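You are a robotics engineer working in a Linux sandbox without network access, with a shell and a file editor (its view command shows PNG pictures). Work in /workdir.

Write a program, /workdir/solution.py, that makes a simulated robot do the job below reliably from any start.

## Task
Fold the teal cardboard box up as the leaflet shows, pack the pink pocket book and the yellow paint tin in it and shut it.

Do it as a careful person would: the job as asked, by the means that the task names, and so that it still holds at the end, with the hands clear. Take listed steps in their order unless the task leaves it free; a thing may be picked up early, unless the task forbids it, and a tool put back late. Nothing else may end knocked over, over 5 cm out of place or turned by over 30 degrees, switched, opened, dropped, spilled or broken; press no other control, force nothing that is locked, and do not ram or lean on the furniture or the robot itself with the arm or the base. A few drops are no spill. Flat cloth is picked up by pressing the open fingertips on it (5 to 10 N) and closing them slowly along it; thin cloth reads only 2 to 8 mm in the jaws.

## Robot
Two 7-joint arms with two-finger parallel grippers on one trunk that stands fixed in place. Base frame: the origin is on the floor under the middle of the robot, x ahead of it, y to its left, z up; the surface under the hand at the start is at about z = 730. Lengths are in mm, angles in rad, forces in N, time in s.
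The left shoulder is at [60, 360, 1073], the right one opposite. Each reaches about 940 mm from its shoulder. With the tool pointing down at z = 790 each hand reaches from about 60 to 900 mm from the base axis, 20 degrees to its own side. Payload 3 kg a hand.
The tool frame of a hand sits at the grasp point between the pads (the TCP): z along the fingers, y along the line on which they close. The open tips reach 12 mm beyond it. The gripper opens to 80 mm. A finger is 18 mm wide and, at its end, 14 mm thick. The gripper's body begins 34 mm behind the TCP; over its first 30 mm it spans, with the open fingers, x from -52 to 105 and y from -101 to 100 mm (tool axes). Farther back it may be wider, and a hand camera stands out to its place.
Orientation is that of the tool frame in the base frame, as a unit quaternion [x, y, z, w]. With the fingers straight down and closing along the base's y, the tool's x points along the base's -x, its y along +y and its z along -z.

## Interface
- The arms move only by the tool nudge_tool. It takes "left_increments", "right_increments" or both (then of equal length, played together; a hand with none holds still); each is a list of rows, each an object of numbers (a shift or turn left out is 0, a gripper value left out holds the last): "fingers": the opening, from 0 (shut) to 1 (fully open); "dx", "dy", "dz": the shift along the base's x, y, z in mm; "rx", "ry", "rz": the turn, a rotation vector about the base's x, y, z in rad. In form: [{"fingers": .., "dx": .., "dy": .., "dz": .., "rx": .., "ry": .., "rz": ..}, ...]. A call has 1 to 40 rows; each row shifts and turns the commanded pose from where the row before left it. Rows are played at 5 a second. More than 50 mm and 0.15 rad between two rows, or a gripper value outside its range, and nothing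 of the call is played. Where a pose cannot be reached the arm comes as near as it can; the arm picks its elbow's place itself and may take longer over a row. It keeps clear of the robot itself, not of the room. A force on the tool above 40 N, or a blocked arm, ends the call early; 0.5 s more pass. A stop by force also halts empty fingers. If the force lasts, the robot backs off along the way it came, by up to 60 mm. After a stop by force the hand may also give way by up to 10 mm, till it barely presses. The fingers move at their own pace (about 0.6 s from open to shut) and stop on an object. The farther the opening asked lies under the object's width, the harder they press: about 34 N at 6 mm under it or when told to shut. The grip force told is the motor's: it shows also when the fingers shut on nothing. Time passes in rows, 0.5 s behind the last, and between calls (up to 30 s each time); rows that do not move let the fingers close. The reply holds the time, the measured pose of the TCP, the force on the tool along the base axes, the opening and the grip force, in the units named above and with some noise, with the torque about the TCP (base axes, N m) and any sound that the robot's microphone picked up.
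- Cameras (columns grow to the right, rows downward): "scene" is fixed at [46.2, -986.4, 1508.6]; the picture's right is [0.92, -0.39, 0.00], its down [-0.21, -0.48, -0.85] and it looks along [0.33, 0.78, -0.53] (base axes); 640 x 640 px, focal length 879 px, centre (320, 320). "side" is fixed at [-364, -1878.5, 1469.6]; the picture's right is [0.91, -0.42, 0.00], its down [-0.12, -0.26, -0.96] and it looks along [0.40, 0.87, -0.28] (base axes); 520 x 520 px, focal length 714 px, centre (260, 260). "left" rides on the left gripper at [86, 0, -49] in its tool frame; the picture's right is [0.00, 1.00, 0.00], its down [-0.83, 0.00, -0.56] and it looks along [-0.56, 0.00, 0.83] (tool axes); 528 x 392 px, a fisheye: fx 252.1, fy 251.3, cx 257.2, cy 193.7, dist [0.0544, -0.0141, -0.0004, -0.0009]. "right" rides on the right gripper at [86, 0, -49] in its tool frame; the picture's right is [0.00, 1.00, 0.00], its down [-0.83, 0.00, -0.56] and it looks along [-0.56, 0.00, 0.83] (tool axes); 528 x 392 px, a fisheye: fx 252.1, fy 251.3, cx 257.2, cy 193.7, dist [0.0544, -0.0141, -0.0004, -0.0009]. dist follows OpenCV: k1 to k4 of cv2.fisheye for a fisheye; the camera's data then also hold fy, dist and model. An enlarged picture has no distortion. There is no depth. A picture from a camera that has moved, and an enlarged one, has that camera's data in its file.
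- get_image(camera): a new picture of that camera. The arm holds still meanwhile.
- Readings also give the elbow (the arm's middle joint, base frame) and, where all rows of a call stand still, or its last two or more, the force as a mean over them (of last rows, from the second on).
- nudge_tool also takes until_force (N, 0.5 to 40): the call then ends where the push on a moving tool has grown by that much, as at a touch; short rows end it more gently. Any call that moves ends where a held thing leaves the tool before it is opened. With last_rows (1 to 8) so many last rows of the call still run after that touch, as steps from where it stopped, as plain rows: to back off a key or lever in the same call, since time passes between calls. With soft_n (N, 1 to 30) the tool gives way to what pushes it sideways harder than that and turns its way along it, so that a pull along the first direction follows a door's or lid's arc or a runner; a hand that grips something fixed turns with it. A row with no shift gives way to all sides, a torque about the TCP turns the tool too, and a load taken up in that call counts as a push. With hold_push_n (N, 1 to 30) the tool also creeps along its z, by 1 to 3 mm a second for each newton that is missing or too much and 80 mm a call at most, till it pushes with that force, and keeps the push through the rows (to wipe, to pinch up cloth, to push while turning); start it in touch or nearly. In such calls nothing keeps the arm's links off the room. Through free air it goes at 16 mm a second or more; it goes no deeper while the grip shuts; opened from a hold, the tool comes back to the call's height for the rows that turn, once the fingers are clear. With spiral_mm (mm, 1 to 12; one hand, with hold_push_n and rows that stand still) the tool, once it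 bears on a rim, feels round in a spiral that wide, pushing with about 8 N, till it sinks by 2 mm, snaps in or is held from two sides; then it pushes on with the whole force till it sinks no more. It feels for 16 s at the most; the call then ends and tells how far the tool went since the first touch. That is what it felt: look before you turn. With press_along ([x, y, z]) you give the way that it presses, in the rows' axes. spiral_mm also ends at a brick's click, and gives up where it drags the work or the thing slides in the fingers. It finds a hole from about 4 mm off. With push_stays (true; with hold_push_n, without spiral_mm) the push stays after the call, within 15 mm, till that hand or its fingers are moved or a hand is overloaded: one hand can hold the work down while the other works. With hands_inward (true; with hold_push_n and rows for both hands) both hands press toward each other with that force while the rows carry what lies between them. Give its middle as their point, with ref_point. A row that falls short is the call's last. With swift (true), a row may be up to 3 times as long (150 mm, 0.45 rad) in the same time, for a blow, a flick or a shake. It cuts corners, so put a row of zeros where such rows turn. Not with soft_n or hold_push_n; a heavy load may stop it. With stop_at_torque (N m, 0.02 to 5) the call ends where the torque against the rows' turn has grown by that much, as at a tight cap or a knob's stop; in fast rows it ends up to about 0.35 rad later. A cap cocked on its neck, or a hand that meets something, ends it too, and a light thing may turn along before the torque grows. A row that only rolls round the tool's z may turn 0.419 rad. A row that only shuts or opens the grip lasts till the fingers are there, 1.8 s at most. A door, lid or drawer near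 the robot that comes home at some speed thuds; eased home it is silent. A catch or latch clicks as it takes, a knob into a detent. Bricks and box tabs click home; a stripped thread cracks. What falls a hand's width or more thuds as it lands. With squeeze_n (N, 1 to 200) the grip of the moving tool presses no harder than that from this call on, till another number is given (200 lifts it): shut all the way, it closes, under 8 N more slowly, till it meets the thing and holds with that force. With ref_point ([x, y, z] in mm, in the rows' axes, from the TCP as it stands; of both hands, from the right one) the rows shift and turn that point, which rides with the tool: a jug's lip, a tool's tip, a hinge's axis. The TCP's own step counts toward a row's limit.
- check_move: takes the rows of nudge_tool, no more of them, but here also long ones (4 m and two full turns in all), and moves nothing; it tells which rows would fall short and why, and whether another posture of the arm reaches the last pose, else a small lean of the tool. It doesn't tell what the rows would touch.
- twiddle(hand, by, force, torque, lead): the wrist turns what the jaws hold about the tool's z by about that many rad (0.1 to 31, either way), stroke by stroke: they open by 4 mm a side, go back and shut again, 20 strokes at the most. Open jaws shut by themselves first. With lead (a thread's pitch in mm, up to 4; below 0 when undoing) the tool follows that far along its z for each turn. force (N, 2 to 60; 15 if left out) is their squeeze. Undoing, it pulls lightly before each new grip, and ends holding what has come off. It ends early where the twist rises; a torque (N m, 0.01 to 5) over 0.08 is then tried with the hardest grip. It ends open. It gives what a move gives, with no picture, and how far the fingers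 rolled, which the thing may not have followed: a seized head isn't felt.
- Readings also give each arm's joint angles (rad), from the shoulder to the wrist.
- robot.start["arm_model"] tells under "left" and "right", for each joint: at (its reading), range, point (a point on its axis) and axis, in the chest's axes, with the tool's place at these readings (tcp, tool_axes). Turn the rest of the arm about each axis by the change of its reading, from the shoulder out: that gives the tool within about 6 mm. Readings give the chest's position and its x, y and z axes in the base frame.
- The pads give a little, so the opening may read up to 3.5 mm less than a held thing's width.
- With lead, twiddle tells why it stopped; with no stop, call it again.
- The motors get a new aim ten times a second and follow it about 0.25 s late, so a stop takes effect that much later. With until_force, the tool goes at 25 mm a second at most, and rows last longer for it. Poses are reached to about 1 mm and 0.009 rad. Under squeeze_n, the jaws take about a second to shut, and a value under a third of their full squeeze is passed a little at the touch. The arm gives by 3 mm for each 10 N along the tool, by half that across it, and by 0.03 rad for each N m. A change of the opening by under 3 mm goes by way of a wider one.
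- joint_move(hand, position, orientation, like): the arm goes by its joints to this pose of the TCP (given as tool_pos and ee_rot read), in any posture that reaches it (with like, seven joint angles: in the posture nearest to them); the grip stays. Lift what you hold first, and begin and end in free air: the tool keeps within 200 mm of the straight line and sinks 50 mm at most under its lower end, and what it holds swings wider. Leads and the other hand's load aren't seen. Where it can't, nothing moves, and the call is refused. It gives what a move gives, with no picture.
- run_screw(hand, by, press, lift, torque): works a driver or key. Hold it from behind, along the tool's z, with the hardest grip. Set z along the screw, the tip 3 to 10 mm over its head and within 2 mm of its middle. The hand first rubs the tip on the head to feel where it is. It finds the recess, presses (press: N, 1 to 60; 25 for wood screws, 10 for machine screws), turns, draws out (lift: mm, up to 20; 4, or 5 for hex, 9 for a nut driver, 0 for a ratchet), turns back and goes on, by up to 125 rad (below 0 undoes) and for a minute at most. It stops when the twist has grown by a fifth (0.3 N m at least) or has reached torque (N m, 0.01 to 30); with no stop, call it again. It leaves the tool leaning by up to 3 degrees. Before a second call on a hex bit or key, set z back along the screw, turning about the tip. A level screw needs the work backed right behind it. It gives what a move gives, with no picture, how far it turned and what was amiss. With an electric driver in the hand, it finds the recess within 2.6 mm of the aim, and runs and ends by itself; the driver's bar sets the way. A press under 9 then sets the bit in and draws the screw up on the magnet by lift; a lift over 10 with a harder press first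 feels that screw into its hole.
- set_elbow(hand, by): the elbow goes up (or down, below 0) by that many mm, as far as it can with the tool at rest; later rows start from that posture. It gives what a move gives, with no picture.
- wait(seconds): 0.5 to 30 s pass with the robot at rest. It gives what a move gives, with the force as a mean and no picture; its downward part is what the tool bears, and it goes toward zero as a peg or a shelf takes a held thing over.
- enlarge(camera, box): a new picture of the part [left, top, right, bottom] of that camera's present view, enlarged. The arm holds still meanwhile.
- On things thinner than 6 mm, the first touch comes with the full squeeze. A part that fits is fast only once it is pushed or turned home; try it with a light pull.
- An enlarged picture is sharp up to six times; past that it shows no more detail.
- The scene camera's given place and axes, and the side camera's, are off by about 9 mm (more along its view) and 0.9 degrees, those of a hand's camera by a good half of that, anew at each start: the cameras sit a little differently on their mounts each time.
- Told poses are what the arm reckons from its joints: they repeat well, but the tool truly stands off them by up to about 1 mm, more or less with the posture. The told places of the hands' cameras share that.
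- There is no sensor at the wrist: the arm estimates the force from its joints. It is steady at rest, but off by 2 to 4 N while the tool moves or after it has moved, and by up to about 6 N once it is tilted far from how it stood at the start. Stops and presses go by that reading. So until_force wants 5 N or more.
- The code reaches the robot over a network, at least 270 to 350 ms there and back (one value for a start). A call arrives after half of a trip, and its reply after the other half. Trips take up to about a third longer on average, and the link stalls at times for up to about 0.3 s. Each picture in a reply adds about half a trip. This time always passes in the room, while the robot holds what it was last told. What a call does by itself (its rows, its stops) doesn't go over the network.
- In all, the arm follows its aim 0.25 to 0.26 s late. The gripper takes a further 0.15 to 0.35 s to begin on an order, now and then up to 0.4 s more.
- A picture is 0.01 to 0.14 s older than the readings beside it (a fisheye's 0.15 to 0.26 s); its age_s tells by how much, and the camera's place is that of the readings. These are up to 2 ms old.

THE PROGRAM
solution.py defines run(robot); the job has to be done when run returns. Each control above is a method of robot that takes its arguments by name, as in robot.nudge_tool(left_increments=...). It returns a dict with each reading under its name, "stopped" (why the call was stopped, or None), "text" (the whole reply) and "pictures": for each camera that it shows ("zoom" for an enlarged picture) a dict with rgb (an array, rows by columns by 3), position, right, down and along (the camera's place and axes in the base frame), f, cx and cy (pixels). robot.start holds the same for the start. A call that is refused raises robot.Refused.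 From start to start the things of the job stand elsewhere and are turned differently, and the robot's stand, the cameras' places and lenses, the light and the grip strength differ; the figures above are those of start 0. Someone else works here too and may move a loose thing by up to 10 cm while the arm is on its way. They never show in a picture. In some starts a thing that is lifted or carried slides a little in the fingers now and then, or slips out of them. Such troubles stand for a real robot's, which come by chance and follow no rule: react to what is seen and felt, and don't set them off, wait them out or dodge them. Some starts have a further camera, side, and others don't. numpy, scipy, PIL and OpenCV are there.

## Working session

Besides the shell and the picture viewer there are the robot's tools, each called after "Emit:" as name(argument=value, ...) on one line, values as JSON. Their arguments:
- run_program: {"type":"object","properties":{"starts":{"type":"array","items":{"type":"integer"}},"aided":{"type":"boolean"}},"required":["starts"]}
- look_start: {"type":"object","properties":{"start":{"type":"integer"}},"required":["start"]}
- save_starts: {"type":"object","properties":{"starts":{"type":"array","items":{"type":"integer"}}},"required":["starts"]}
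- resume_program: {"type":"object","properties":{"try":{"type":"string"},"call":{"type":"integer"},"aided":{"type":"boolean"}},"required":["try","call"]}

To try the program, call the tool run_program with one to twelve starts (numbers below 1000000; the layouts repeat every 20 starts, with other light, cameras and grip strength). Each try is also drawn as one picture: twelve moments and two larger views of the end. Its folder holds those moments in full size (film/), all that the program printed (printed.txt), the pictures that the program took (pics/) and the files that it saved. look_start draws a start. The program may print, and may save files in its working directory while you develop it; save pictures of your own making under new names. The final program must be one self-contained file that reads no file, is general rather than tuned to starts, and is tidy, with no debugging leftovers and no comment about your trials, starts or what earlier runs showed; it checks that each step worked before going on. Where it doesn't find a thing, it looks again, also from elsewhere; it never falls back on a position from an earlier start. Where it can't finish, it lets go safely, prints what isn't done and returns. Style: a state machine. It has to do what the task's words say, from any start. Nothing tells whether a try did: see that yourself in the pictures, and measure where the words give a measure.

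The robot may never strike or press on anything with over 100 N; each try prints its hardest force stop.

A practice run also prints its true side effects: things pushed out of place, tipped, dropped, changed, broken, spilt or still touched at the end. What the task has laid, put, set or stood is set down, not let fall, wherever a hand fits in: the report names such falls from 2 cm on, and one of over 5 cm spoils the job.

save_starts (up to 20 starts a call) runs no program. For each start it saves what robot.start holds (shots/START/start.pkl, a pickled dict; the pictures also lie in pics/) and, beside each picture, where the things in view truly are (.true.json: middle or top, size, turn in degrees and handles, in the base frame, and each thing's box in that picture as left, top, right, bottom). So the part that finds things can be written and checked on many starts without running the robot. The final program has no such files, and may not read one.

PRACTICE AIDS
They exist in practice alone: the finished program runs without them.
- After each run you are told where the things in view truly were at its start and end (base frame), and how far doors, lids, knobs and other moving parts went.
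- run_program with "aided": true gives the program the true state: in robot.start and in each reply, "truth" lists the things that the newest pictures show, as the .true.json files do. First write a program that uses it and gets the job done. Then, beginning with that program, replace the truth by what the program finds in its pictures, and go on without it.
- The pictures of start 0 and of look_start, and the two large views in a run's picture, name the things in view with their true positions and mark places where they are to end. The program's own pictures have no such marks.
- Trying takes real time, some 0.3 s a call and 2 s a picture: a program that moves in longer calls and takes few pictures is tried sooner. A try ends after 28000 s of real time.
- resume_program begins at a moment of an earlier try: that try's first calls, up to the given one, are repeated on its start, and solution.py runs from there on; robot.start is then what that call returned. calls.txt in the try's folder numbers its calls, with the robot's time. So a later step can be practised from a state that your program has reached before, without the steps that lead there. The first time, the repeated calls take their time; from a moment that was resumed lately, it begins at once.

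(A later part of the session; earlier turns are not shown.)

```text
truly, at the end (base frame, mm): teal cardboard box middle [360.0, -52.0, 731.0], turned -1.0 degrees; pink pocket book middle [362.0, -82.0, 743.0], turned -180.0 degrees; teal cardboard box inside top [360.0, -51.0, 733.0], turned -1.0 degrees; yellow paint tin middle [362.0, -9.0, 742.0], turned 180.0 degrees; teal cardboard box right front ear middle [412.0, -126.0, 756.0], turned to 89.6 degrees (shut 90.0, open 0.0); teal cardboard box wall top middle [360.0, -126.0, 780.0], turned to 86.5 degrees (shut 90.0, open 0.0); teal cardboard box right side middle [442.0, -53.0, 756.0], turned to 89.5 degrees (shut 90.0, open 0.0); teal cardboard box right lid wing middle [436.0, -49.0, 760.0], turned to 95.2 degrees (shut 90.0, open 0.0); teal cardboard box front wall middle [360.0, -129.0, 756.0], turned to 89.4 degrees (shut 90.0, open 0.0); teal cardboard box lid flap middle [360.0, -118.0, 757.0], turned to 86.0 degrees (shut 90.0, open 0.0); teal cardboard box inner wall middle [360.0, -122.0, 756.0], turned to 92.6 degrees (shut 90.0, open 0.0); teal cardboard box lid middle [360.0, -45.0, 778.0], turned to 93.7 degrees (shut 90.0, open 0.0); teal cardboard box right back ear middle [416.0, 21.0, 756.0], turned to 89.4 degrees (shut 90.0, open 0.0); teal cardboard box back wall middle [361.0, 25.0, 756.0], turned to 87.5 degrees (shut 90.0, open 0.0); teal cardboard box left front ear middle [307.0, -125.0, 756.0], turned to 89.6 degrees (shut 90.0, open 0.0); box leaflet middle [724.0, 101.0, 863.0], turned -90.0 degrees
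truly, parts that move: teal cardboard box lid flap turns from 90 (shut) to 0 (open) degrees: 0 at the start, 0 to 132.6 on the way, 86 at the end; teal cardboard box front wall turns from 90 (shut) to 0 (open) degrees: -0 at the start, -0 to 90.5 on the way, 89.4 at the end; teal cardboard box right front ear turns from 90 (shut) to 0 (open) degrees: -0 at the start, -18.8 to 90.7 on the way, 89.6 at the end; teal cardboard box right side turns from 90 (shut) to 0 (open) degrees: -0 at the start, -0 to 144.6 on the way, 89.5 at the end; teal cardboard box wall top turns from 90 (shut) to 0 (open) degrees: -0 at the start, -0 to 97.8 on the way, 86.5 at the end; teal cardboard box inner wall turns from 90 (shut) to 0 (open) degrees: 0 at the start, -1.6 to 107.6 on the way, 92.6 at the end; teal cardboard box lid turns from 90 (shut) to 0 (open) degrees: 0 at the start, -0.5 to 93.7 on the way, 93.7 at the end; teal cardboard box right lid wing turns from 90 (shut) to 0 (open) degrees: 0 at the start, 0 to 161.5 on the way, 95.2 at the end
The box is folded, packed and shut.

start 5008: the program ran to its end; ended at 901 s after 373 calls; force stops 0; side effects: none; picture: runs/113_start5008/film.png
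truly, at the start (base frame, mm): teal cardboard box middle [478.0, -91.0, 731.0], turned -5.0 degrees; pink pocket book middle [467.0, 408.0, 740.0], turned -69.0 degrees; teal cardboard box inside top [478.0, -89.0, 733.0], turned -5.0 degrees; yellow paint tin middle [599.0, 356.0, 739.0], turned 105.0 degrees; teal cardboard box right side middle [583.0, -101.0, 731.0], turned to -0.0 degrees (shut 90.0, open 0.0); teal cardboard box right back ear middle [593.0, -1.0, 731.0], turned to 0.0 degrees (shut 90.0, open 0.0); teal cardboard box right front ear middle [573.0, -203.0, 731.0], turned to -0.0 degrees (shut 90.0, open 0.0); teal cardboard box back wall middle [488.0, 10.0, 731.0], turned to -0.0 degrees (shut 90.0, open 0.0); teal cardboard box front wall middle [468.0, -191.0, 731.0], turned to -0.0 degrees (shut 90.0, open 0.0); teal cardboard box wall top middle [466.0, -218.0, 731.0], turned to -0.0 degrees (shut 90.0, open 0.0); teal cardboard box left side middle [373.0, -80.0, 731.0], turned to -0.0 degrees (shut 90.0, open 0.0); teal cardboard box inner wall middle [463.0, -245.0, 731.0], turned to 0.0 degrees (shut 90.0, open 0.0); teal cardboard box lid flap middle [505.0, 195.0, 731.0], turned to 0.0 degrees (shut 90.0, open 0.0); teal cardboard box right lid wing middle [592.0, 99.0, 731.0], turned to 0.0 degrees (shut 90.0, open 0.0); teal cardboard box left back ear middle [383.0, 19.0, 731.0], turned to 0.0 degrees (shut 90.0, open 0.0); teal cardboard box lid middle [497.0, 105.0, 731.0], turned to 0.0 degrees (shut 90.0, open 0.0)
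truly, at the end (base frame, mm): teal cardboard box middle [458.0, -56.0, 731.0], turned 0.0 degrees; pink pocket book middle [459.0, -83.0, 743.0], turned 0.0 degrees; teal cardboard box inside top [458.0, -55.0, 733.0], turned 0.0 degrees; yellow paint tin middle [460.0, -10.0, 742.0], turned 180.0 degrees; teal cardboard box wall top middle [458.0, -130.0, 780.0], turned to 85.8 degrees (shut 90.0, open 0.0); teal cardboard box right front ear middle [510.0, -130.0, 756.0], turned to 89.6 degrees (shut 90.0, open 0.0); teal cardboard box lid flap middle [458.0, -121.0, 757.0], turned to 86.1 degrees (shut 90.0, open 0.0); teal cardboard box front wall middle [458.0, -133.0, 756.0], turned to 89.4 degrees (shut 90.0, open 0.0); teal cardboard box inner wall middle [458.0, -126.0, 756.0], turned to 93.4 degrees (shut 90.0, open 0.0); teal cardboard box lid middle [458.0, -49.0, 778.0], turned to 93.6 degrees (shut 90.0, open 0.0); teal cardboard box left front ear middle [405.0, -130.0, 756.0], turned to 89.6 degrees (shut 90.0, open 0.0); teal cardboard box right lid wing middle [534.0, -52.0, 760.0], turned to 93.7 degrees (shut 90.0, open 0.0); teal cardboard box right side middle [539.0, -56.0, 756.0], turned to 89.5 degrees (shut 90.0, open 0.0); teal cardboard box back wall middle [458.0, 21.0, 756.0], turned to 87.4 degrees (shut 90.0, open 0.0); teal cardboard box right back ear middle [513.0, 17.0, 756.0], turned to 89.4 degrees (shut 90.0, open 0.0); teal cardboard box left lid wing middle [381.0, -52.0, 760.0], turned to 91.7 degrees (shut 90.0, open 0.0)
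truly, parts that move: teal cardboard box right side turns from 90 (shut) to 0 (open) degrees: -0 at the start, -0 to 144.6 on the way, 89.5 at the end; teal cardboard box right back ear turns from 90 (shut) to 0 (open) degrees: 0 at the start, -19.1 to 90.1 on the way, 89.4 at the end; teal cardboard box right front ear turns from 90 (shut) to 0 (open) degrees: -0 at the start, -18.7 to 91.2 on the way, 89.6 at the end; teal cardboard box back wall turns from 90 (shut) to 0 (open) degrees: -0 at the start, -0.1 to 90.6 on the way, 87.4 at the end; teal cardboard box front wall turns from 90 (shut) to 0 (open) degrees: -0 at the start, -0 to 90.5 on the way, 89.4 at the end; teal cardboard box wall top turns from 90 (shut) to 0 (open) degrees: -0 at the start, -0 to 98 on the way, 85.8 at the end; teal cardboard box left side turns from 90 (shut) to 0 (open) degrees: -0 at the start, -0 to 143.8 on the way, 89.5 at the end; teal cardboard box inner wall turns from 90 (shut) to 0 (open) degrees: 0 at the start, -0.4 to 107.9 on the way, 93.4 at the end
The box is folded, packed and shut.

start 5009: the program ran to its end; ended at 963 s after 389 calls; force stops 1, the hardest at 40 N; side effects: none; picture: runs/113_start5009/film.png
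truly, at the start (base frame, mm): teal cardboard box middle [587.0, 21.0, 731.0], turned 134.0 degrees; pink pocket book middle [443.0, 374.0, 740.0], turned -128.0 degrees; teal cardboard box inside top [586.0, 20.0, 733.0], turned 134.0 degrees; yellow paint tin middle [608.0, 332.0, 739.0], turned 35.0 degrees; teal cardboard box back wall middle [514.0, -49.0, 731.0], turned to -0.0 degrees (shut 90.0, open 0.0); teal cardboard box left back ear middle [588.0, -125.0, 731.0], turned to 0.0 degrees (shut 90.0, open 0.0); teal cardboard box lid middle [446.0, -115.0, 731.0], turned to 0.0 degrees (shut 90.0, open 0.0); teal cardboard box left lid wing middle [509.0, -186.0, 731.0], turned to 0.0 degrees (shut 90.0, open 0.0); teal cardboard box left side middle [660.0, -55.0, 731.0], turned to -0.0 degrees (shut 90.0, open 0.0); teal cardboard box right back ear middle [442.0, 28.0, 731.0], turned to 0.0 degrees (shut 90.0, open 0.0); teal cardboard box right lid wing middle [377.0, -48.0, 731.0], turned to 0.0 degrees (shut 90.0, open 0.0); teal cardboard box lid flap middle [380.0, -178.0, 731.0], turned to 0.0 degrees (shut 90.0, open 0.0); teal cardboard box right side middle [514.0, 97.0, 731.0], turned to 0.0 degrees (shut 90.0, open 0.0); teal cardboard box front wall middle [660.0, 91.0, 731.0], turned to -0.0 degrees (shut 90.0, open 0.0); teal cardboard box left front ear middle [734.0, 16.0, 731.0], turned to -0.0 degrees (shut 90.0, open 0.0); teal cardboard box wall top middle [680.0, 110.0, 731.0], turned to -0.0 degrees (shut 90.0, open 0.0)
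truly, at the end (base frame, mm): teal cardboard box middle [493.0, 55.0, 731.0], turned 180.0 degrees; pink pocket book middle [494.0, 83.0, 743.0], turned 180.0 degrees; teal cardboard box inside top [493.0, 53.0, 733.0], turned 180.0 degrees; yellow paint tin middle [494.0, 11.0, 742.0], turned 0.0 degrees; teal cardboard box wall top middle [493.0, 129.0, 780.0], turned to 85.8 degrees (shut 90.0, open 0.0); teal cardboard box front wall middle [493.0, 132.0, 756.0], turned to 89.4 degrees (shut 90.0, open 0.0); teal cardboard box inner wall middle [493.0, 125.0, 756.0], turned to 93.3 degrees (shut 90.0, open 0.0); teal cardboard box lid flap middle [493.0, 120.0, 757.0], turned to 85.9 degrees (shut 90.0, open 0.0); teal cardboard box lid middle [493.0, 48.0, 778.0], turned to 93.8 degrees (shut 90.0, open 0.0); teal cardboard box right front ear middle [441.0, 129.0, 756.0], turned to 89.6 degrees (shut 90.0, open 0.0); teal cardboard box left front ear middle [545.0, 128.0, 756.0], turned to 89.6 degrees (shut 90.0, open 0.0); teal cardboard box left lid wing middle [569.0, 51.0, 760.0], turned to 93.9 degrees (shut 90.0, open 0.0); teal cardboard box right lid wing middle [417.0, 51.0, 760.0], turned to 91.9 degrees (shut 90.0, open 0.0); teal cardboard box right side middle [411.0, 55.0, 756.0], turned to 89.5 degrees (shut 90.0, open 0.0); teal cardboard box left side middle [575.0, 55.0, 756.0], turned to 89.5 degrees (shut 90.0, open 0.0); teal cardboard box back wall middle [493.0, -23.0, 756.0], turned to 87.5 degrees (shut 90.0, open 0.0)
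truly, parts that move: teal cardboard box back wall turns from 90 (shut) to 0 (open) degrees: -0 at the start, -0.1 to 90.5 on the way, 87.5 at the end; teal cardboard box left back ear turns from 90 (shut) to 0 (open) degrees: 0 at the start, -18.1 to 90.1 on the way, 89.4 at the end; teal cardboard box lid turns from 90 (shut) to 0 (open) degrees: 0 at the start, -0.4 to 93.8 on the way, 93.8 at the end; teal cardboard box left lid wing turns from 90 (shut) to 0 (open) degrees: 0 at the start, 0 to 159.4 on the way, 93.9 at the end; teal cardboard box left side turns from 90 (shut) to 0 (open) degrees: -0 at the start, -0 to 144.2 on the way, 89.5 at the end; teal cardboard box right back ear turns from 90 (shut) to 0 (open) degrees: 0 at the start, -16 to 90.1 on the way, 89.4 at the end; teal cardboard box right lid wing turns from 90 (shut) to 0 (open) degrees: 0 at the start, 0 to 159.8 on the way, 91.9 at the end; teal cardboard box lid flap turns from 90 (shut) to 0 (open) degrees: 0 at the start, 0 to 130.6 on the way, 85.9 at the end
The box is folded, packed and shut.

start 5011: the program ran to its end; ended at 912 s after 371 calls; force stops 0; side effects: none; picture: runs/113_start5011/film.png
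truly, at the start (base frame, mm): teal cardboard box middle [476.0, -94.0, 731.0], turned -7.0 degrees; pink pocket book middle [380.0, 308.0, 740.0], turned -3.0 degrees; teal cardboard box inside top [476.0, -93.0, 733.0], turned -7.0 degrees; yellow paint tin middle [417.0, 420.0, 739.0], turned 97.0 degrees; teal cardboard box right back ear middle [592.0, -7.0, 731.0], turned to 0.0 degrees (shut 90.0, open 0.0); teal cardboard box back wall middle [487.0, 6.0, 731.0], turned to -0.0 degrees (shut 90.0, open 0.0); teal cardboard box right side middle [581.0, -107.0, 731.0], turned to -0.0 degrees (shut 90.0, open 0.0); teal cardboard box right lid wing middle [594.0, 93.0, 731.0], turned to 0.0 degrees (shut 90.0, open 0.0); teal cardboard box lid middle [499.0, 101.0, 731.0], turned to 0.0 degrees (shut 90.0, open 0.0); teal cardboard box lid flap middle [509.0, 191.0, 731.0], turned to 0.0 degrees (shut 90.0, open 0.0); teal cardboard box left back ear middle [383.0, 18.0, 731.0], turned to 0.0 degrees (shut 90.0, open 0.0); teal cardboard box front wall middle [464.0, -194.0, 731.0], turned to -0.0 degrees (shut 90.0, open 0.0); box leaflet middle [785.0, 35.0, 863.0], turned -80.0 degrees; teal cardboard box left side middle [371.0, -82.0, 731.0], turned to -0.0 degrees (shut 90.0, open 0.0); teal cardboard box right front ear middle [569.0, -208.0, 731.0], turned to -0.0 degrees (shut 90.0, open 0.0); teal cardboard box wall top middle [461.0, -222.0, 731.0], turned to -0.0 degrees (shut 90.0, open 0.0)
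truly, at the end (base frame, mm): teal cardboard box middle [446.0, -57.0, 731.0], turned 0.0 degrees; pink pocket book middle [449.0, -87.0, 743.0], turned 0.0 degrees; teal cardboard box inside top [446.0, -56.0, 733.0], turned 0.0 degrees; yellow paint tin middle [447.0, -13.0, 742.0], turned 0.0 degrees; teal cardboard box wall top middle [446.0, -131.0, 780.0], turned to 83.5 degrees (shut 90.0, open 0.0); teal cardboard box right front ear middle [498.0, -131.0, 756.0], turned to 89.6 degrees (shut 90.0, open 0.0); teal cardboard box lid flap middle [446.0, -122.0, 757.0], turned to 86.1 degrees (shut 90.0, open 0.0); teal cardboard box inner wall middle [446.0, -127.0, 757.0], turned to 95.6 degrees (shut 90.0, open 0.0); teal cardboard box front wall middle [446.0, -134.0, 756.0], turned to 89.4 degrees (shut 90.0, open 0.0); teal cardboard box lid middle [446.0, -50.0, 778.0], turned to 93.6 degrees (shut 90.0, open 0.0); teal cardboard box right lid wing middle [522.0, -53.0, 760.0], turned to 93.9 degrees (shut 90.0, open 0.0); teal cardboard box left front ear middle [393.0, -131.0, 756.0], turned to 89.6 degrees (shut 90.0, open 0.0); teal cardboard box right side middle [528.0, -57.0, 756.0], turned to 89.5 degrees (shut 90.0, open 0.0); teal cardboard box right back ear middle [501.0, 16.0, 756.0], turned to 89.4 degrees (shut 90.0, open 0.0); teal cardboard box back wall middle [446.0, 20.0, 756.0], turned to 87.5 degrees (shut 90.0, open 0.0); teal cardboard box left lid wing middle [370.0, -53.0, 760.0], turned to 91.8 degrees (shut 90.0, open 0.0)
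truly, parts that move: teal cardboard box right back ear turns from 90 (shut) to 0 (open) degrees: 0 at the start, -17.2 to 90.1 on the way, 89.4 at the end; teal cardboard box back wall turns from 90 (shut) to 0 (open) degrees: -0 at the start, -0.2 to 90.6 on the way, 87.5 at the end; teal cardboard box right side turns from 90 (shut) to 0 (open) degrees: -0 at the start, -0 to 143.8 on the way, 89.5 at the end; teal cardboard box right lid wing turns from 90 (shut) to 0 (open) degrees: 0 at the start, 0 to 159.3 on the way, 93.9 at the end; teal cardboard box lid turns from 90 (shut) to 0 (open) degrees: 0 at the start, -0.1 to 93.6 on the way, 93.6 at the end; teal cardboard box lid flap turns from 90 (shut) to 0 (open) degrees: 0 at the start, -0.1 to 134.4 on the way, 86.1 at the end; teal cardboard box left back ear turns from 90 (shut) to 0 (open) degrees: 0 at the start, -13.7 to 90.1 on the way, 89.4 at the end; teal cardboard box front wall turns from 90 (shut) to 0 (open) degrees: -0 at the start, -0 to 90.5 on the way, 89.4 at the end
Could not fold a side wall up: the box seems to have moved. Looking again.
The box is folded, packed and shut.

start 5015: the program ran to its end; ended at 888 s after 354 calls; force stops 1, the hardest at 40 N; side effects: none; picture: runs/113_start5015/film.png
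truly, at the start (base frame, mm): teal cardboard box middle [454.0, 91.0, 731.0], turned -168.0 degrees; pink pocket book middle [503.0, 390.0, 740.0], turned -37.0 degrees; teal cardboard box inside top [455.0, 89.0, 733.0], turned -168.0 degrees; yellow paint tin middle [690.0, 389.0, 739.0], turned -134.0 degrees; teal cardboard box left back ear middle [579.0, 16.0, 731.0], turned to 0.0 degrees (shut 90.0, open 0.0); teal cardboard box left lid wing middle [590.0, -83.0, 731.0], turned to 0.0 degrees (shut 90.0, open 0.0); teal cardboard box left side middle [557.0, 114.0, 731.0], turned to -0.0 degrees (shut 90.0, open 0.0); box leaflet middle [850.0, -8.0, 863.0], turned -107.0 degrees; teal cardboard box back wall middle [476.0, -7.0, 731.0], turned to -0.0 degrees (shut 90.0, open 0.0); teal cardboard box lid middle [496.0, -101.0, 731.0], turned to 0.0 degrees (shut 90.0, open 0.0); teal cardboard box left front ear middle [535.0, 214.0, 731.0], turned to -0.0 degrees (shut 90.0, open 0.0); teal cardboard box inner wall middle [421.0, 243.0, 731.0], turned to 0.0 degrees (shut 90.0, open 0.0); teal cardboard box lid flap middle [516.0, -189.0, 731.0], turned to 0.0 degrees (shut 90.0, open 0.0); teal cardboard box wall top middle [427.0, 216.0, 731.0], turned to -0.0 degrees (shut 90.0, open 0.0); teal cardboard box right back ear middle [373.0, -30.0, 731.0], turned to 0.0 degrees (shut 90.0, open 0.0); teal cardboard box front wall middle [433.0, 189.0, 731.0], turned to -0.0 degrees (shut 90.0, open 0.0)
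truly, at the end (base frame, mm): teal cardboard box middle [485.0, 54.0, 731.0], turned -180.0 degrees; pink pocket book middle [486.0, 84.0, 743.0], turned 0.0 degrees; yellow paint tin middle [487.0, 10.0, 742.0], turned -180.0 degrees; teal cardboard box wall top middle [484.0, 127.0, 780.0], turned to 87.1 degrees (shut 90.0, open 0.0); teal cardboard box front wall middle [484.0, 130.0, 756.0], turned to 89.4 degrees (shut 90.0, open 0.0); teal cardboard box inner wall middle [484.0, 123.0, 756.0], turned to 92.1 degrees (shut 90.0, open 0.0); teal cardboard box lid flap middle [484.0, 119.0, 757.0], turned to 85.9 degrees (shut 90.0, open 0.0); teal cardboard box left front ear middle [537.0, 127.0, 756.0], turned to 89.6 degrees (shut 90.0, open 0.0); teal cardboard box lid middle [485.0, 47.0, 778.0], turned to 93.8 degrees (shut 90.0, open 0.0); teal cardboard box left lid wing middle [561.0, 50.0, 759.0], turned to 93.0 degrees (shut 90.0, open 0.0); teal cardboard box left side middle [566.0, 54.0, 756.0], turned to 89.5 degrees (shut 90.0, open 0.0); teal cardboard box back wall middle [485.0, -24.0, 756.0], turned to 87.5 degrees (shut 90.0, open 0.0); teal cardboard box right lid wing middle [408.0, 49.0, 759.0], turned to 92.0 degrees (shut 90.0, open 0.0); teal cardboard box right side middle [403.0, 53.0, 756.0], turned to 89.5 degrees (shut 90.0, open 0.0); teal cardboard box left back ear middle [540.0, -20.0, 756.0], turned to 89.4 degrees (shut 90.0, open 0.0); brown sample album middle [729.0, -412.0, 1096.0], turned -90.0 degrees
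truly, parts that move: teal cardboard box left back ear turns from 90 (shut) to 0 (open) degrees: 0 at the start, -17.3 to 90.1 on the way, 89.4 at the end; teal cardboard box left lid wing turns from 90 (shut) to 0 (open) degrees: 0 at the start, 0 to 157.8 on the way, 93 at the end; teal cardboard box left side turns from 90 (shut) to 0 (open) degrees: -0 at the start, -0 to 143.9 on the way, 89.5 at the end; teal cardboard box back wall turns from 90 (shut) to 0 (open) degrees: -0 at the start, -0.6 to 90.6 on the way, 87.5 at the end; teal cardboard box lid turns from 90 (shut) to 0 (open) degrees: 0 at the start, -0.1 to 93.8 on the way, 93.8 at the end; teal cardboard box left front ear turns from 90 (shut) to 0 (open) degrees: -0 at the start, -17 to 92.8 on the way, 89.6 at the end; teal cardboard box inner wall turns from 90 (shut) to 0 (open) degrees: 0 at the start, -0.8 to 107.5 on the way, 92.1 at the end; teal cardboard box lid flap turns from 90 (shut) to 0 (open) degrees: 0 at the start, 0 to 132.9 on the way, 85.9 at the end
The box is folded, packed and shut.

start 5016: the program ran to its end; ended at 936 s after 374 calls; force stops 0; side effects: none; picture: runs/113_start5016/film.png
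truly, at the start (base frame, mm): teal cardboard box middle [464.0, -48.0, 731.0], turned 3.0 degrees; pink pocket book middle [451.0, 388.0, 740.0], turned 88.0 degrees; teal cardboard box inside top [464.0, -47.0, 733.0], turned 3.0 degrees; yellow paint tin middle [569.0, 335.0, 739.0], turned -33.0 degrees; teal cardboard box lid flap middle [449.0, 239.0, 731.0], turned to 0.0 degrees (shut 90.0, open 0.0); teal cardboard box lid middle [454.0, 148.0, 731.0], turned to 0.0 degrees (shut 90.0, open 0.0); teal cardboard box left lid wing middle [358.0, 146.0, 731.0], turned to 0.0 degrees (shut 90.0, open 0.0); brown sample album middle [729.0, -412.0, 1096.0], turned -90.0 degrees; teal cardboard box right front ear middle [574.0, -145.0, 731.0], turned to -0.0 degrees (shut 90.0, open 0.0); box leaflet middle [810.0, -33.0, 863.0], turned -80.0 degrees; teal cardboard box right side middle [569.0, -43.0, 731.0], turned to -0.0 degrees (shut 90.0, open 0.0); teal cardboard box right lid wing middle [549.0, 156.0, 731.0], turned to 0.0 degrees (shut 90.0, open 0.0); teal cardboard box front wall middle [469.0, -149.0, 731.0], turned to -0.0 degrees (shut 90.0, open 0.0); teal cardboard box wall top middle [470.0, -176.0, 731.0], turned to -0.0 degrees (shut 90.0, open 0.0); teal cardboard box inner wall middle [472.0, -203.0, 731.0], turned to 0.0 degrees (shut 90.0, open 0.0); black sample album middle [727.0, -453.0, 1083.0], turned -90.0 degrees
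truly, at the end (base frame, mm): teal cardboard box middle [466.0, -55.0, 731.0], turned 0.0 degrees; pink pocket book middle [467.0, -84.0, 743.0], turned 0.0 degrees; teal cardboard box inside top [466.0, -54.0, 733.0], turned 0.0 degrees; yellow paint tin middle [468.0, -12.0, 742.0], turned 1.0 degrees; teal cardboard box wall top middle [466.0, -129.0, 780.0], turned to 86.6 degrees (shut 90.0, open 0.0); teal cardboard box front wall middle [466.0, -132.0, 756.0], turned to 89.4 degrees (shut 90.0, open 0.0); teal cardboard box inner wall middle [466.0, -125.0, 756.0], turned to 92.5 degrees (shut 90.0, open 0.0); teal cardboard box right front ear middle [519.0, -128.0, 756.0], turned to 89.6 degrees (shut 90.0, open 0.0); teal cardboard box lid flap middle [466.0, -121.0, 756.0], turned to 85.9 degrees (shut 90.0, open 0.0); teal cardboard box lid middle [466.0, -49.0, 777.0], turned to 93.9 degrees (shut 90.0, open 0.0); teal cardboard box left front ear middle [414.0, -129.0, 756.0], turned to 89.6 degrees (shut 90.0, open 0.0); teal cardboard box right lid wing middle [542.0, -51.0, 759.0], turned to 93.4 degrees (shut 90.0, open 0.0); teal cardboard box right side middle [548.0, -55.0, 756.0], turned to 89.5 degrees (shut 90.0, open 0.0); teal cardboard box back wall middle [466.0, 22.0, 756.0], turned to 87.7 degrees (shut 90.0, open 0.0); teal cardboard box right back ear middle [520.0, 18.0, 756.0], turned to 89.4 degrees (shut 90.0, open 0.0); teal cardboard box left lid wing middle [390.0, -51.0, 759.0], turned to 91.8 degrees (shut 90.0, open 0.0)
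truly, parts that move: teal cardboard box lid flap turns from 90 (shut) to 0 (open) degrees: 0 at the start, 0 to 131.1 on the way, 85.9 at the end; teal cardboard box lid turns from 90 (shut) to 0 (open) degrees: 0 at the start, -0.1 to 93.9 on the way, 93.9 at the end; teal cardboard box left lid wing turns from 90 (shut) to 0 (open) degrees: 0 at the start, 0 to 159.3 on the way, 91.8 at the end; teal cardboard box right front ear turns from 90 (shut) to 0 (open) degrees: -0 at the start, -19.2 to 91.9 on the way, 89.6 at the end; teal cardboard box right side turns from 90 (shut) to 0 (open) degrees: -0 at the start, -0 to 144.8 on the way, 89.5 at the end; teal cardboard box right lid wing turns from 90 (shut) to 0 (open) degrees: 0 at the start, 0 to 158.3 on the way, 93.4 at the end; teal cardboard box front wall turns from 90 (shut) to 0 (open) degrees: -0 at the start, -0 to 90.6 on the way, 89.4 at the end; teal cardboard box wall top turns from 90 (shut) to 0 (open) degrees: -0 at the start, -0 to 98.3 on the way, 86.6 at the end
The box is folded, packed and shut.

start 5017: the program ran to its end; ended at 932 s after 380 calls; force stops 0; side effects: none; picture: runs/113_start5017/film.png
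truly, at the start (base frame, mm): teal cardboard box middle [579.0, -40.0, 731.0], turned 24.0 degrees; pink pocket book middle [538.0, 354.0, 740.0], turned -80.0 degrees; teal cardboard box inside top [578.0, -39.0, 733.0], turned 24.0 degrees; yellow paint tin middle [667.0, 391.0, 739.0], turned -125.0 degrees; teal cardboard box lid flap middle [461.0, 222.0, 731.0], turned to 0.0 degrees (shut 90.0, open 0.0); teal cardboard box left front ear middle [525.0, -177.0, 731.0], turned to -0.0 degrees (shut 90.0, open 0.0); teal cardboard box left side middle [483.0, -84.0, 731.0], turned to 0.0 degrees (shut 90.0, open 0.0); teal cardboard box front wall middle [620.0, -132.0, 731.0], turned to -0.0 degrees (shut 90.0, open 0.0); teal cardboard box wall top middle [632.0, -157.0, 731.0], turned to -0.0 degrees (shut 90.0, open 0.0); teal cardboard box right lid wing middle [584.0, 181.0, 731.0], turned to 0.0 degrees (shut 90.0, open 0.0); teal cardboard box inner wall middle [643.0, -182.0, 731.0], turned to -0.0 degrees (shut 90.0, open 0.0); teal cardboard box lid middle [498.0, 139.0, 731.0], turned to -0.0 degrees (shut 90.0, open 0.0); teal cardboard box left back ear middle [442.0, 8.0, 731.0], turned to 0.0 degrees (shut 90.0, open 0.0); teal cardboard box back wall middle [537.0, 52.0, 731.0], turned to -0.0 degrees (shut 90.0, open 0.0); teal cardboard box right front ear middle [717.0, -90.0, 731.0], turned to -0.0 degrees (shut 90.0, open 0.0); teal cardboard box right side middle [675.0, 3.0, 731.0], turned to -0.0 degrees (shut 90.0, open 0.0)
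truly, at the end (base frame, mm): teal cardboard box middle [563.0, -56.0, 731.0], turned 0.0 degrees; pink pocket book middle [566.0, -85.0, 743.0], turned 179.0 degrees; teal cardboard box inside top [563.0, -54.0, 733.0], turned 0.0 degrees; yellow paint tin middle [562.0, -11.0, 742.0], turned 180.0 degrees; teal cardboard box wall top middle [563.0, -130.0, 780.0], turned to 86.9 degrees (shut 90.0, open 0.0); teal cardboard box front wall middle [563.0, -133.0, 756.0], turned to 89.4 degrees (shut 90.0, open 0.0); teal cardboard box inner wall middle [563.0, -126.0, 756.0], turned to 92.2 degrees (shut 90.0, open 0.0); teal cardboard box lid flap middle [563.0, -121.0, 756.0], turned to 85.8 degrees (shut 90.0, open 0.0); teal cardboard box lid middle [563.0, -49.0, 778.0], turned to 93.9 degrees (shut 90.0, open 0.0); teal cardboard box left front ear middle [510.0, -129.0, 756.0], turned to 89.6 degrees (shut 90.0, open 0.0); teal cardboard box right front ear middle [615.0, -129.0, 756.0], turned to 89.6 degrees (shut 90.0, open 0.0); teal cardboard box left lid wing middle [486.0, -51.0, 759.0], turned to 91.7 degrees (shut 90.0, open 0.0); teal cardboard box right lid wing middle [639.0, -52.0, 759.0], turned to 93.2 degrees (shut 90.0, open 0.0); teal cardboard box left side middle [481.0, -56.0, 756.0], turned to 89.5 degrees (shut 90.0, open 0.0); teal cardboard box right side middle [644.0, -56.0, 756.0], turned to 89.5 degrees (shut 90.0, open 0.0); teal cardboard box back wall middle [563.0, 22.0, 756.0], turned to 87.5 degrees (shut 90.0, open 0.0)
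truly, parts that move: teal cardboard box lid flap turns from 90 (shut) to 0 (open) degrees: 0 at the start, 0 to 131.5 on the way, 85.8 at the end; teal cardboard box left front ear turns from 90 (shut) to 0 (open) degrees: -0 at the start, -14.7 to 90.5 on the way, 89.6 at the end; teal cardboard box left side turns from 90 (shut) to 0 (open) degrees: 0 at the start, 0 to 143.2 on the way, 89.5 at the end; teal cardboard box front wall turns from 90 (shut) to 0 (open) degrees: -0 at the start, -0 to 90.5 on the way, 89.4 at the end; teal cardboard box wall top turns from 90 (shut) to 0 (open) degrees: -0 at the start, -0 to 98.2 on the way, 86.9 at the end; teal cardboard box right lid wing turns from 90 (shut) to 0 (open) degrees: 0 at the start, 0 to 158 on the way, 93.2 at the end; teal cardboard box inner wall turns from 90 (shut) to 0 (open) degrees: -0 at the start, -0 to 108 on the way, 92.2 at the end; teal cardboard box lid turns from 90 (shut) to 0 (open) degrees: -0 at the start, -0.1 to 93.9 on the way, 93.9 at the end
The box is folded, packed and shut.

start 5019: the program ran to its end; ended at 1010 s after 402 calls; force stops 0; side effects: none; picture: runs/113_start5019/film.png
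truly, at the start (base frame, mm): teal cardboard box middle [581.0, 10.0, 731.0], turned -173.0 degrees; pink pocket book middle [504.0, 386.0, 740.0], turned -94.0 degrees; teal cardboard box inside top [581.0, 9.0, 733.0], turned -173.0 degrees; yellow paint tin middle [446.0, 254.0, 739.0], turned 91.0 degrees; teal cardboard box right back ear middle [488.0, -102.0, 731.0], turned to 0.0 degrees (shut 90.0, open 0.0); teal cardboard box right side middle [476.0, -2.0, 731.0], turned to -0.0 degrees (shut 90.0, open 0.0); teal cardboard box right lid wing middle [510.0, -199.0, 731.0], turned to 0.0 degrees (shut 90.0, open 0.0); teal cardboard box right front ear middle [464.0, 100.0, 731.0], turned to -0.0 degrees (shut 90.0, open 0.0); teal cardboard box back wall middle [593.0, -90.0, 731.0], turned to -0.0 degrees (shut 90.0, open 0.0); teal cardboard box inner wall middle [563.0, 164.0, 731.0], turned to 0.0 degrees (shut 90.0, open 0.0); teal cardboard box lid middle [604.0, -185.0, 731.0], turned to 0.0 degrees (shut 90.0, open 0.0); teal cardboard box front wall middle [569.0, 110.0, 731.0], turned to -0.0 degrees (shut 90.0, open 0.0); teal cardboard box wall top middle [566.0, 138.0, 731.0], turned to -0.0 degrees (shut 90.0, open 0.0); teal cardboard box left back ear middle [698.0, -77.0, 731.0], turned to 0.0 degrees (shut 90.0, open 0.0); teal cardboard box left side middle [686.0, 23.0, 731.0], turned to -0.0 degrees (shut 90.0, open 0.0); teal cardboard box lid flap middle [615.0, -275.0, 731.0], turned to 0.0 degrees (shut 90.0, open 0.0)
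truly, at the end (base frame, mm): teal cardboard box middle [489.0, 59.0, 731.0], turned -180.0 degrees; pink pocket book middle [488.0, 87.0, 743.0], turned -180.0 degrees; teal cardboard box inside top [489.0, 57.0, 733.0], turned -180.0 degrees; yellow paint tin middle [490.0, 15.0, 742.0], turned -179.0 degrees; teal cardboard box wall top middle [488.0, 133.0, 780.0], turned to 87.0 degrees (shut 90.0, open 0.0); teal cardboard box front wall middle [488.0, 136.0, 756.0], turned to 89.4 degrees (shut 90.0, open 0.0); teal cardboard box inner wall middle [489.0, 129.0, 756.0], turned to 92.1 degrees (shut 90.0, open 0.0); teal cardboard box lid flap middle [489.0, 124.0, 756.0], turned to 85.7 degrees (shut 90.0, open 0.0); teal cardboard box lid middle [489.0, 52.0, 777.0], turned to 94.1 degrees (shut 90.0, open 0.0); teal cardboard box left front ear middle [541.0, 133.0, 756.0], turned to 89.6 degrees (shut 90.0, open 0.0); teal cardboard box right front ear middle [436.0, 132.0, 756.0], turned to 89.6 degrees (shut 90.0, open 0.0); teal cardboard box left lid wing middle [565.0, 55.0, 759.0], turned to 93.7 degrees (shut 90.0, open 0.0); teal cardboard box right lid wing middle [412.0, 54.0, 759.0], turned to 91.8 degrees (shut 90.0, open 0.0); teal cardboard box left side middle [571.0, 59.0, 756.0], turned to 89.5 degrees (shut 90.0, open 0.0); teal cardboard box right side middle [407.0, 59.0, 756.0], turned to 89.5 degrees (shut 90.0, open 0.0); teal cardboard box back wall middle [489.0, -19.0, 756.0], turned to 87.5 degrees (shut 90.0, open 0.0)
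truly, parts that move: teal cardboard box right back ear turns from 90 (shut) to 0 (open) degrees: 0 at the start, -10.6 to 90 on the way, 89.4 at the end; teal cardboard box right side turns from 90 (shut) to 0 (open) degrees: -0 at the start, -0 to 141.2 on the way, 89.5 at the end; teal cardboard box right lid wing turns from 90 (shut) to 0 (open) degrees: 0 at the start, 0 to 158.8 on the way, 91.8 at the end; teal cardboard box right front ear turns from 90 (shut) to 0 (open) degrees: -0 at the start, -10.3 to 90.2 on the way, 89.6 at the end; teal cardboard box back wall turns from 90 (shut) to 0 (open) degrees: -0 at the start, -0.1 to 90.5 on the way, 87.5 at the end; teal cardboard box inner wall turns from 90 (shut) to 0 (open) degrees: 0 at the start, 0 to 102.3 on the way, 92.1 at the end; teal cardboard box lid turns from 90 (shut) to 0 (open) degrees: 0 at the start, -0.1 to 94.1 on the way, 94.1 at the end; teal cardboard box front wall turns from 90 (shut) to 0 (open) degrees: -0 at the start, -0 to 90.5 on the way, 89.4 at the end
The box is folded, packed and shut.
```

```bash
cd /workdir && md5sum solution.py bak/solution112.py && python3 -m py_compile solution.py && wc -l solution.py && grep -nE "open\(|truth|pickle|imwrite|\.save\(" solution.py | head
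```

```text
b7078e5b09560f1990b3fb8f13fdfb56  solution.py
b7078e5b09560f1990b3fb8f13fdfb56  bak/solution112.py
1543 solution.py
1399:    def open(self):
```

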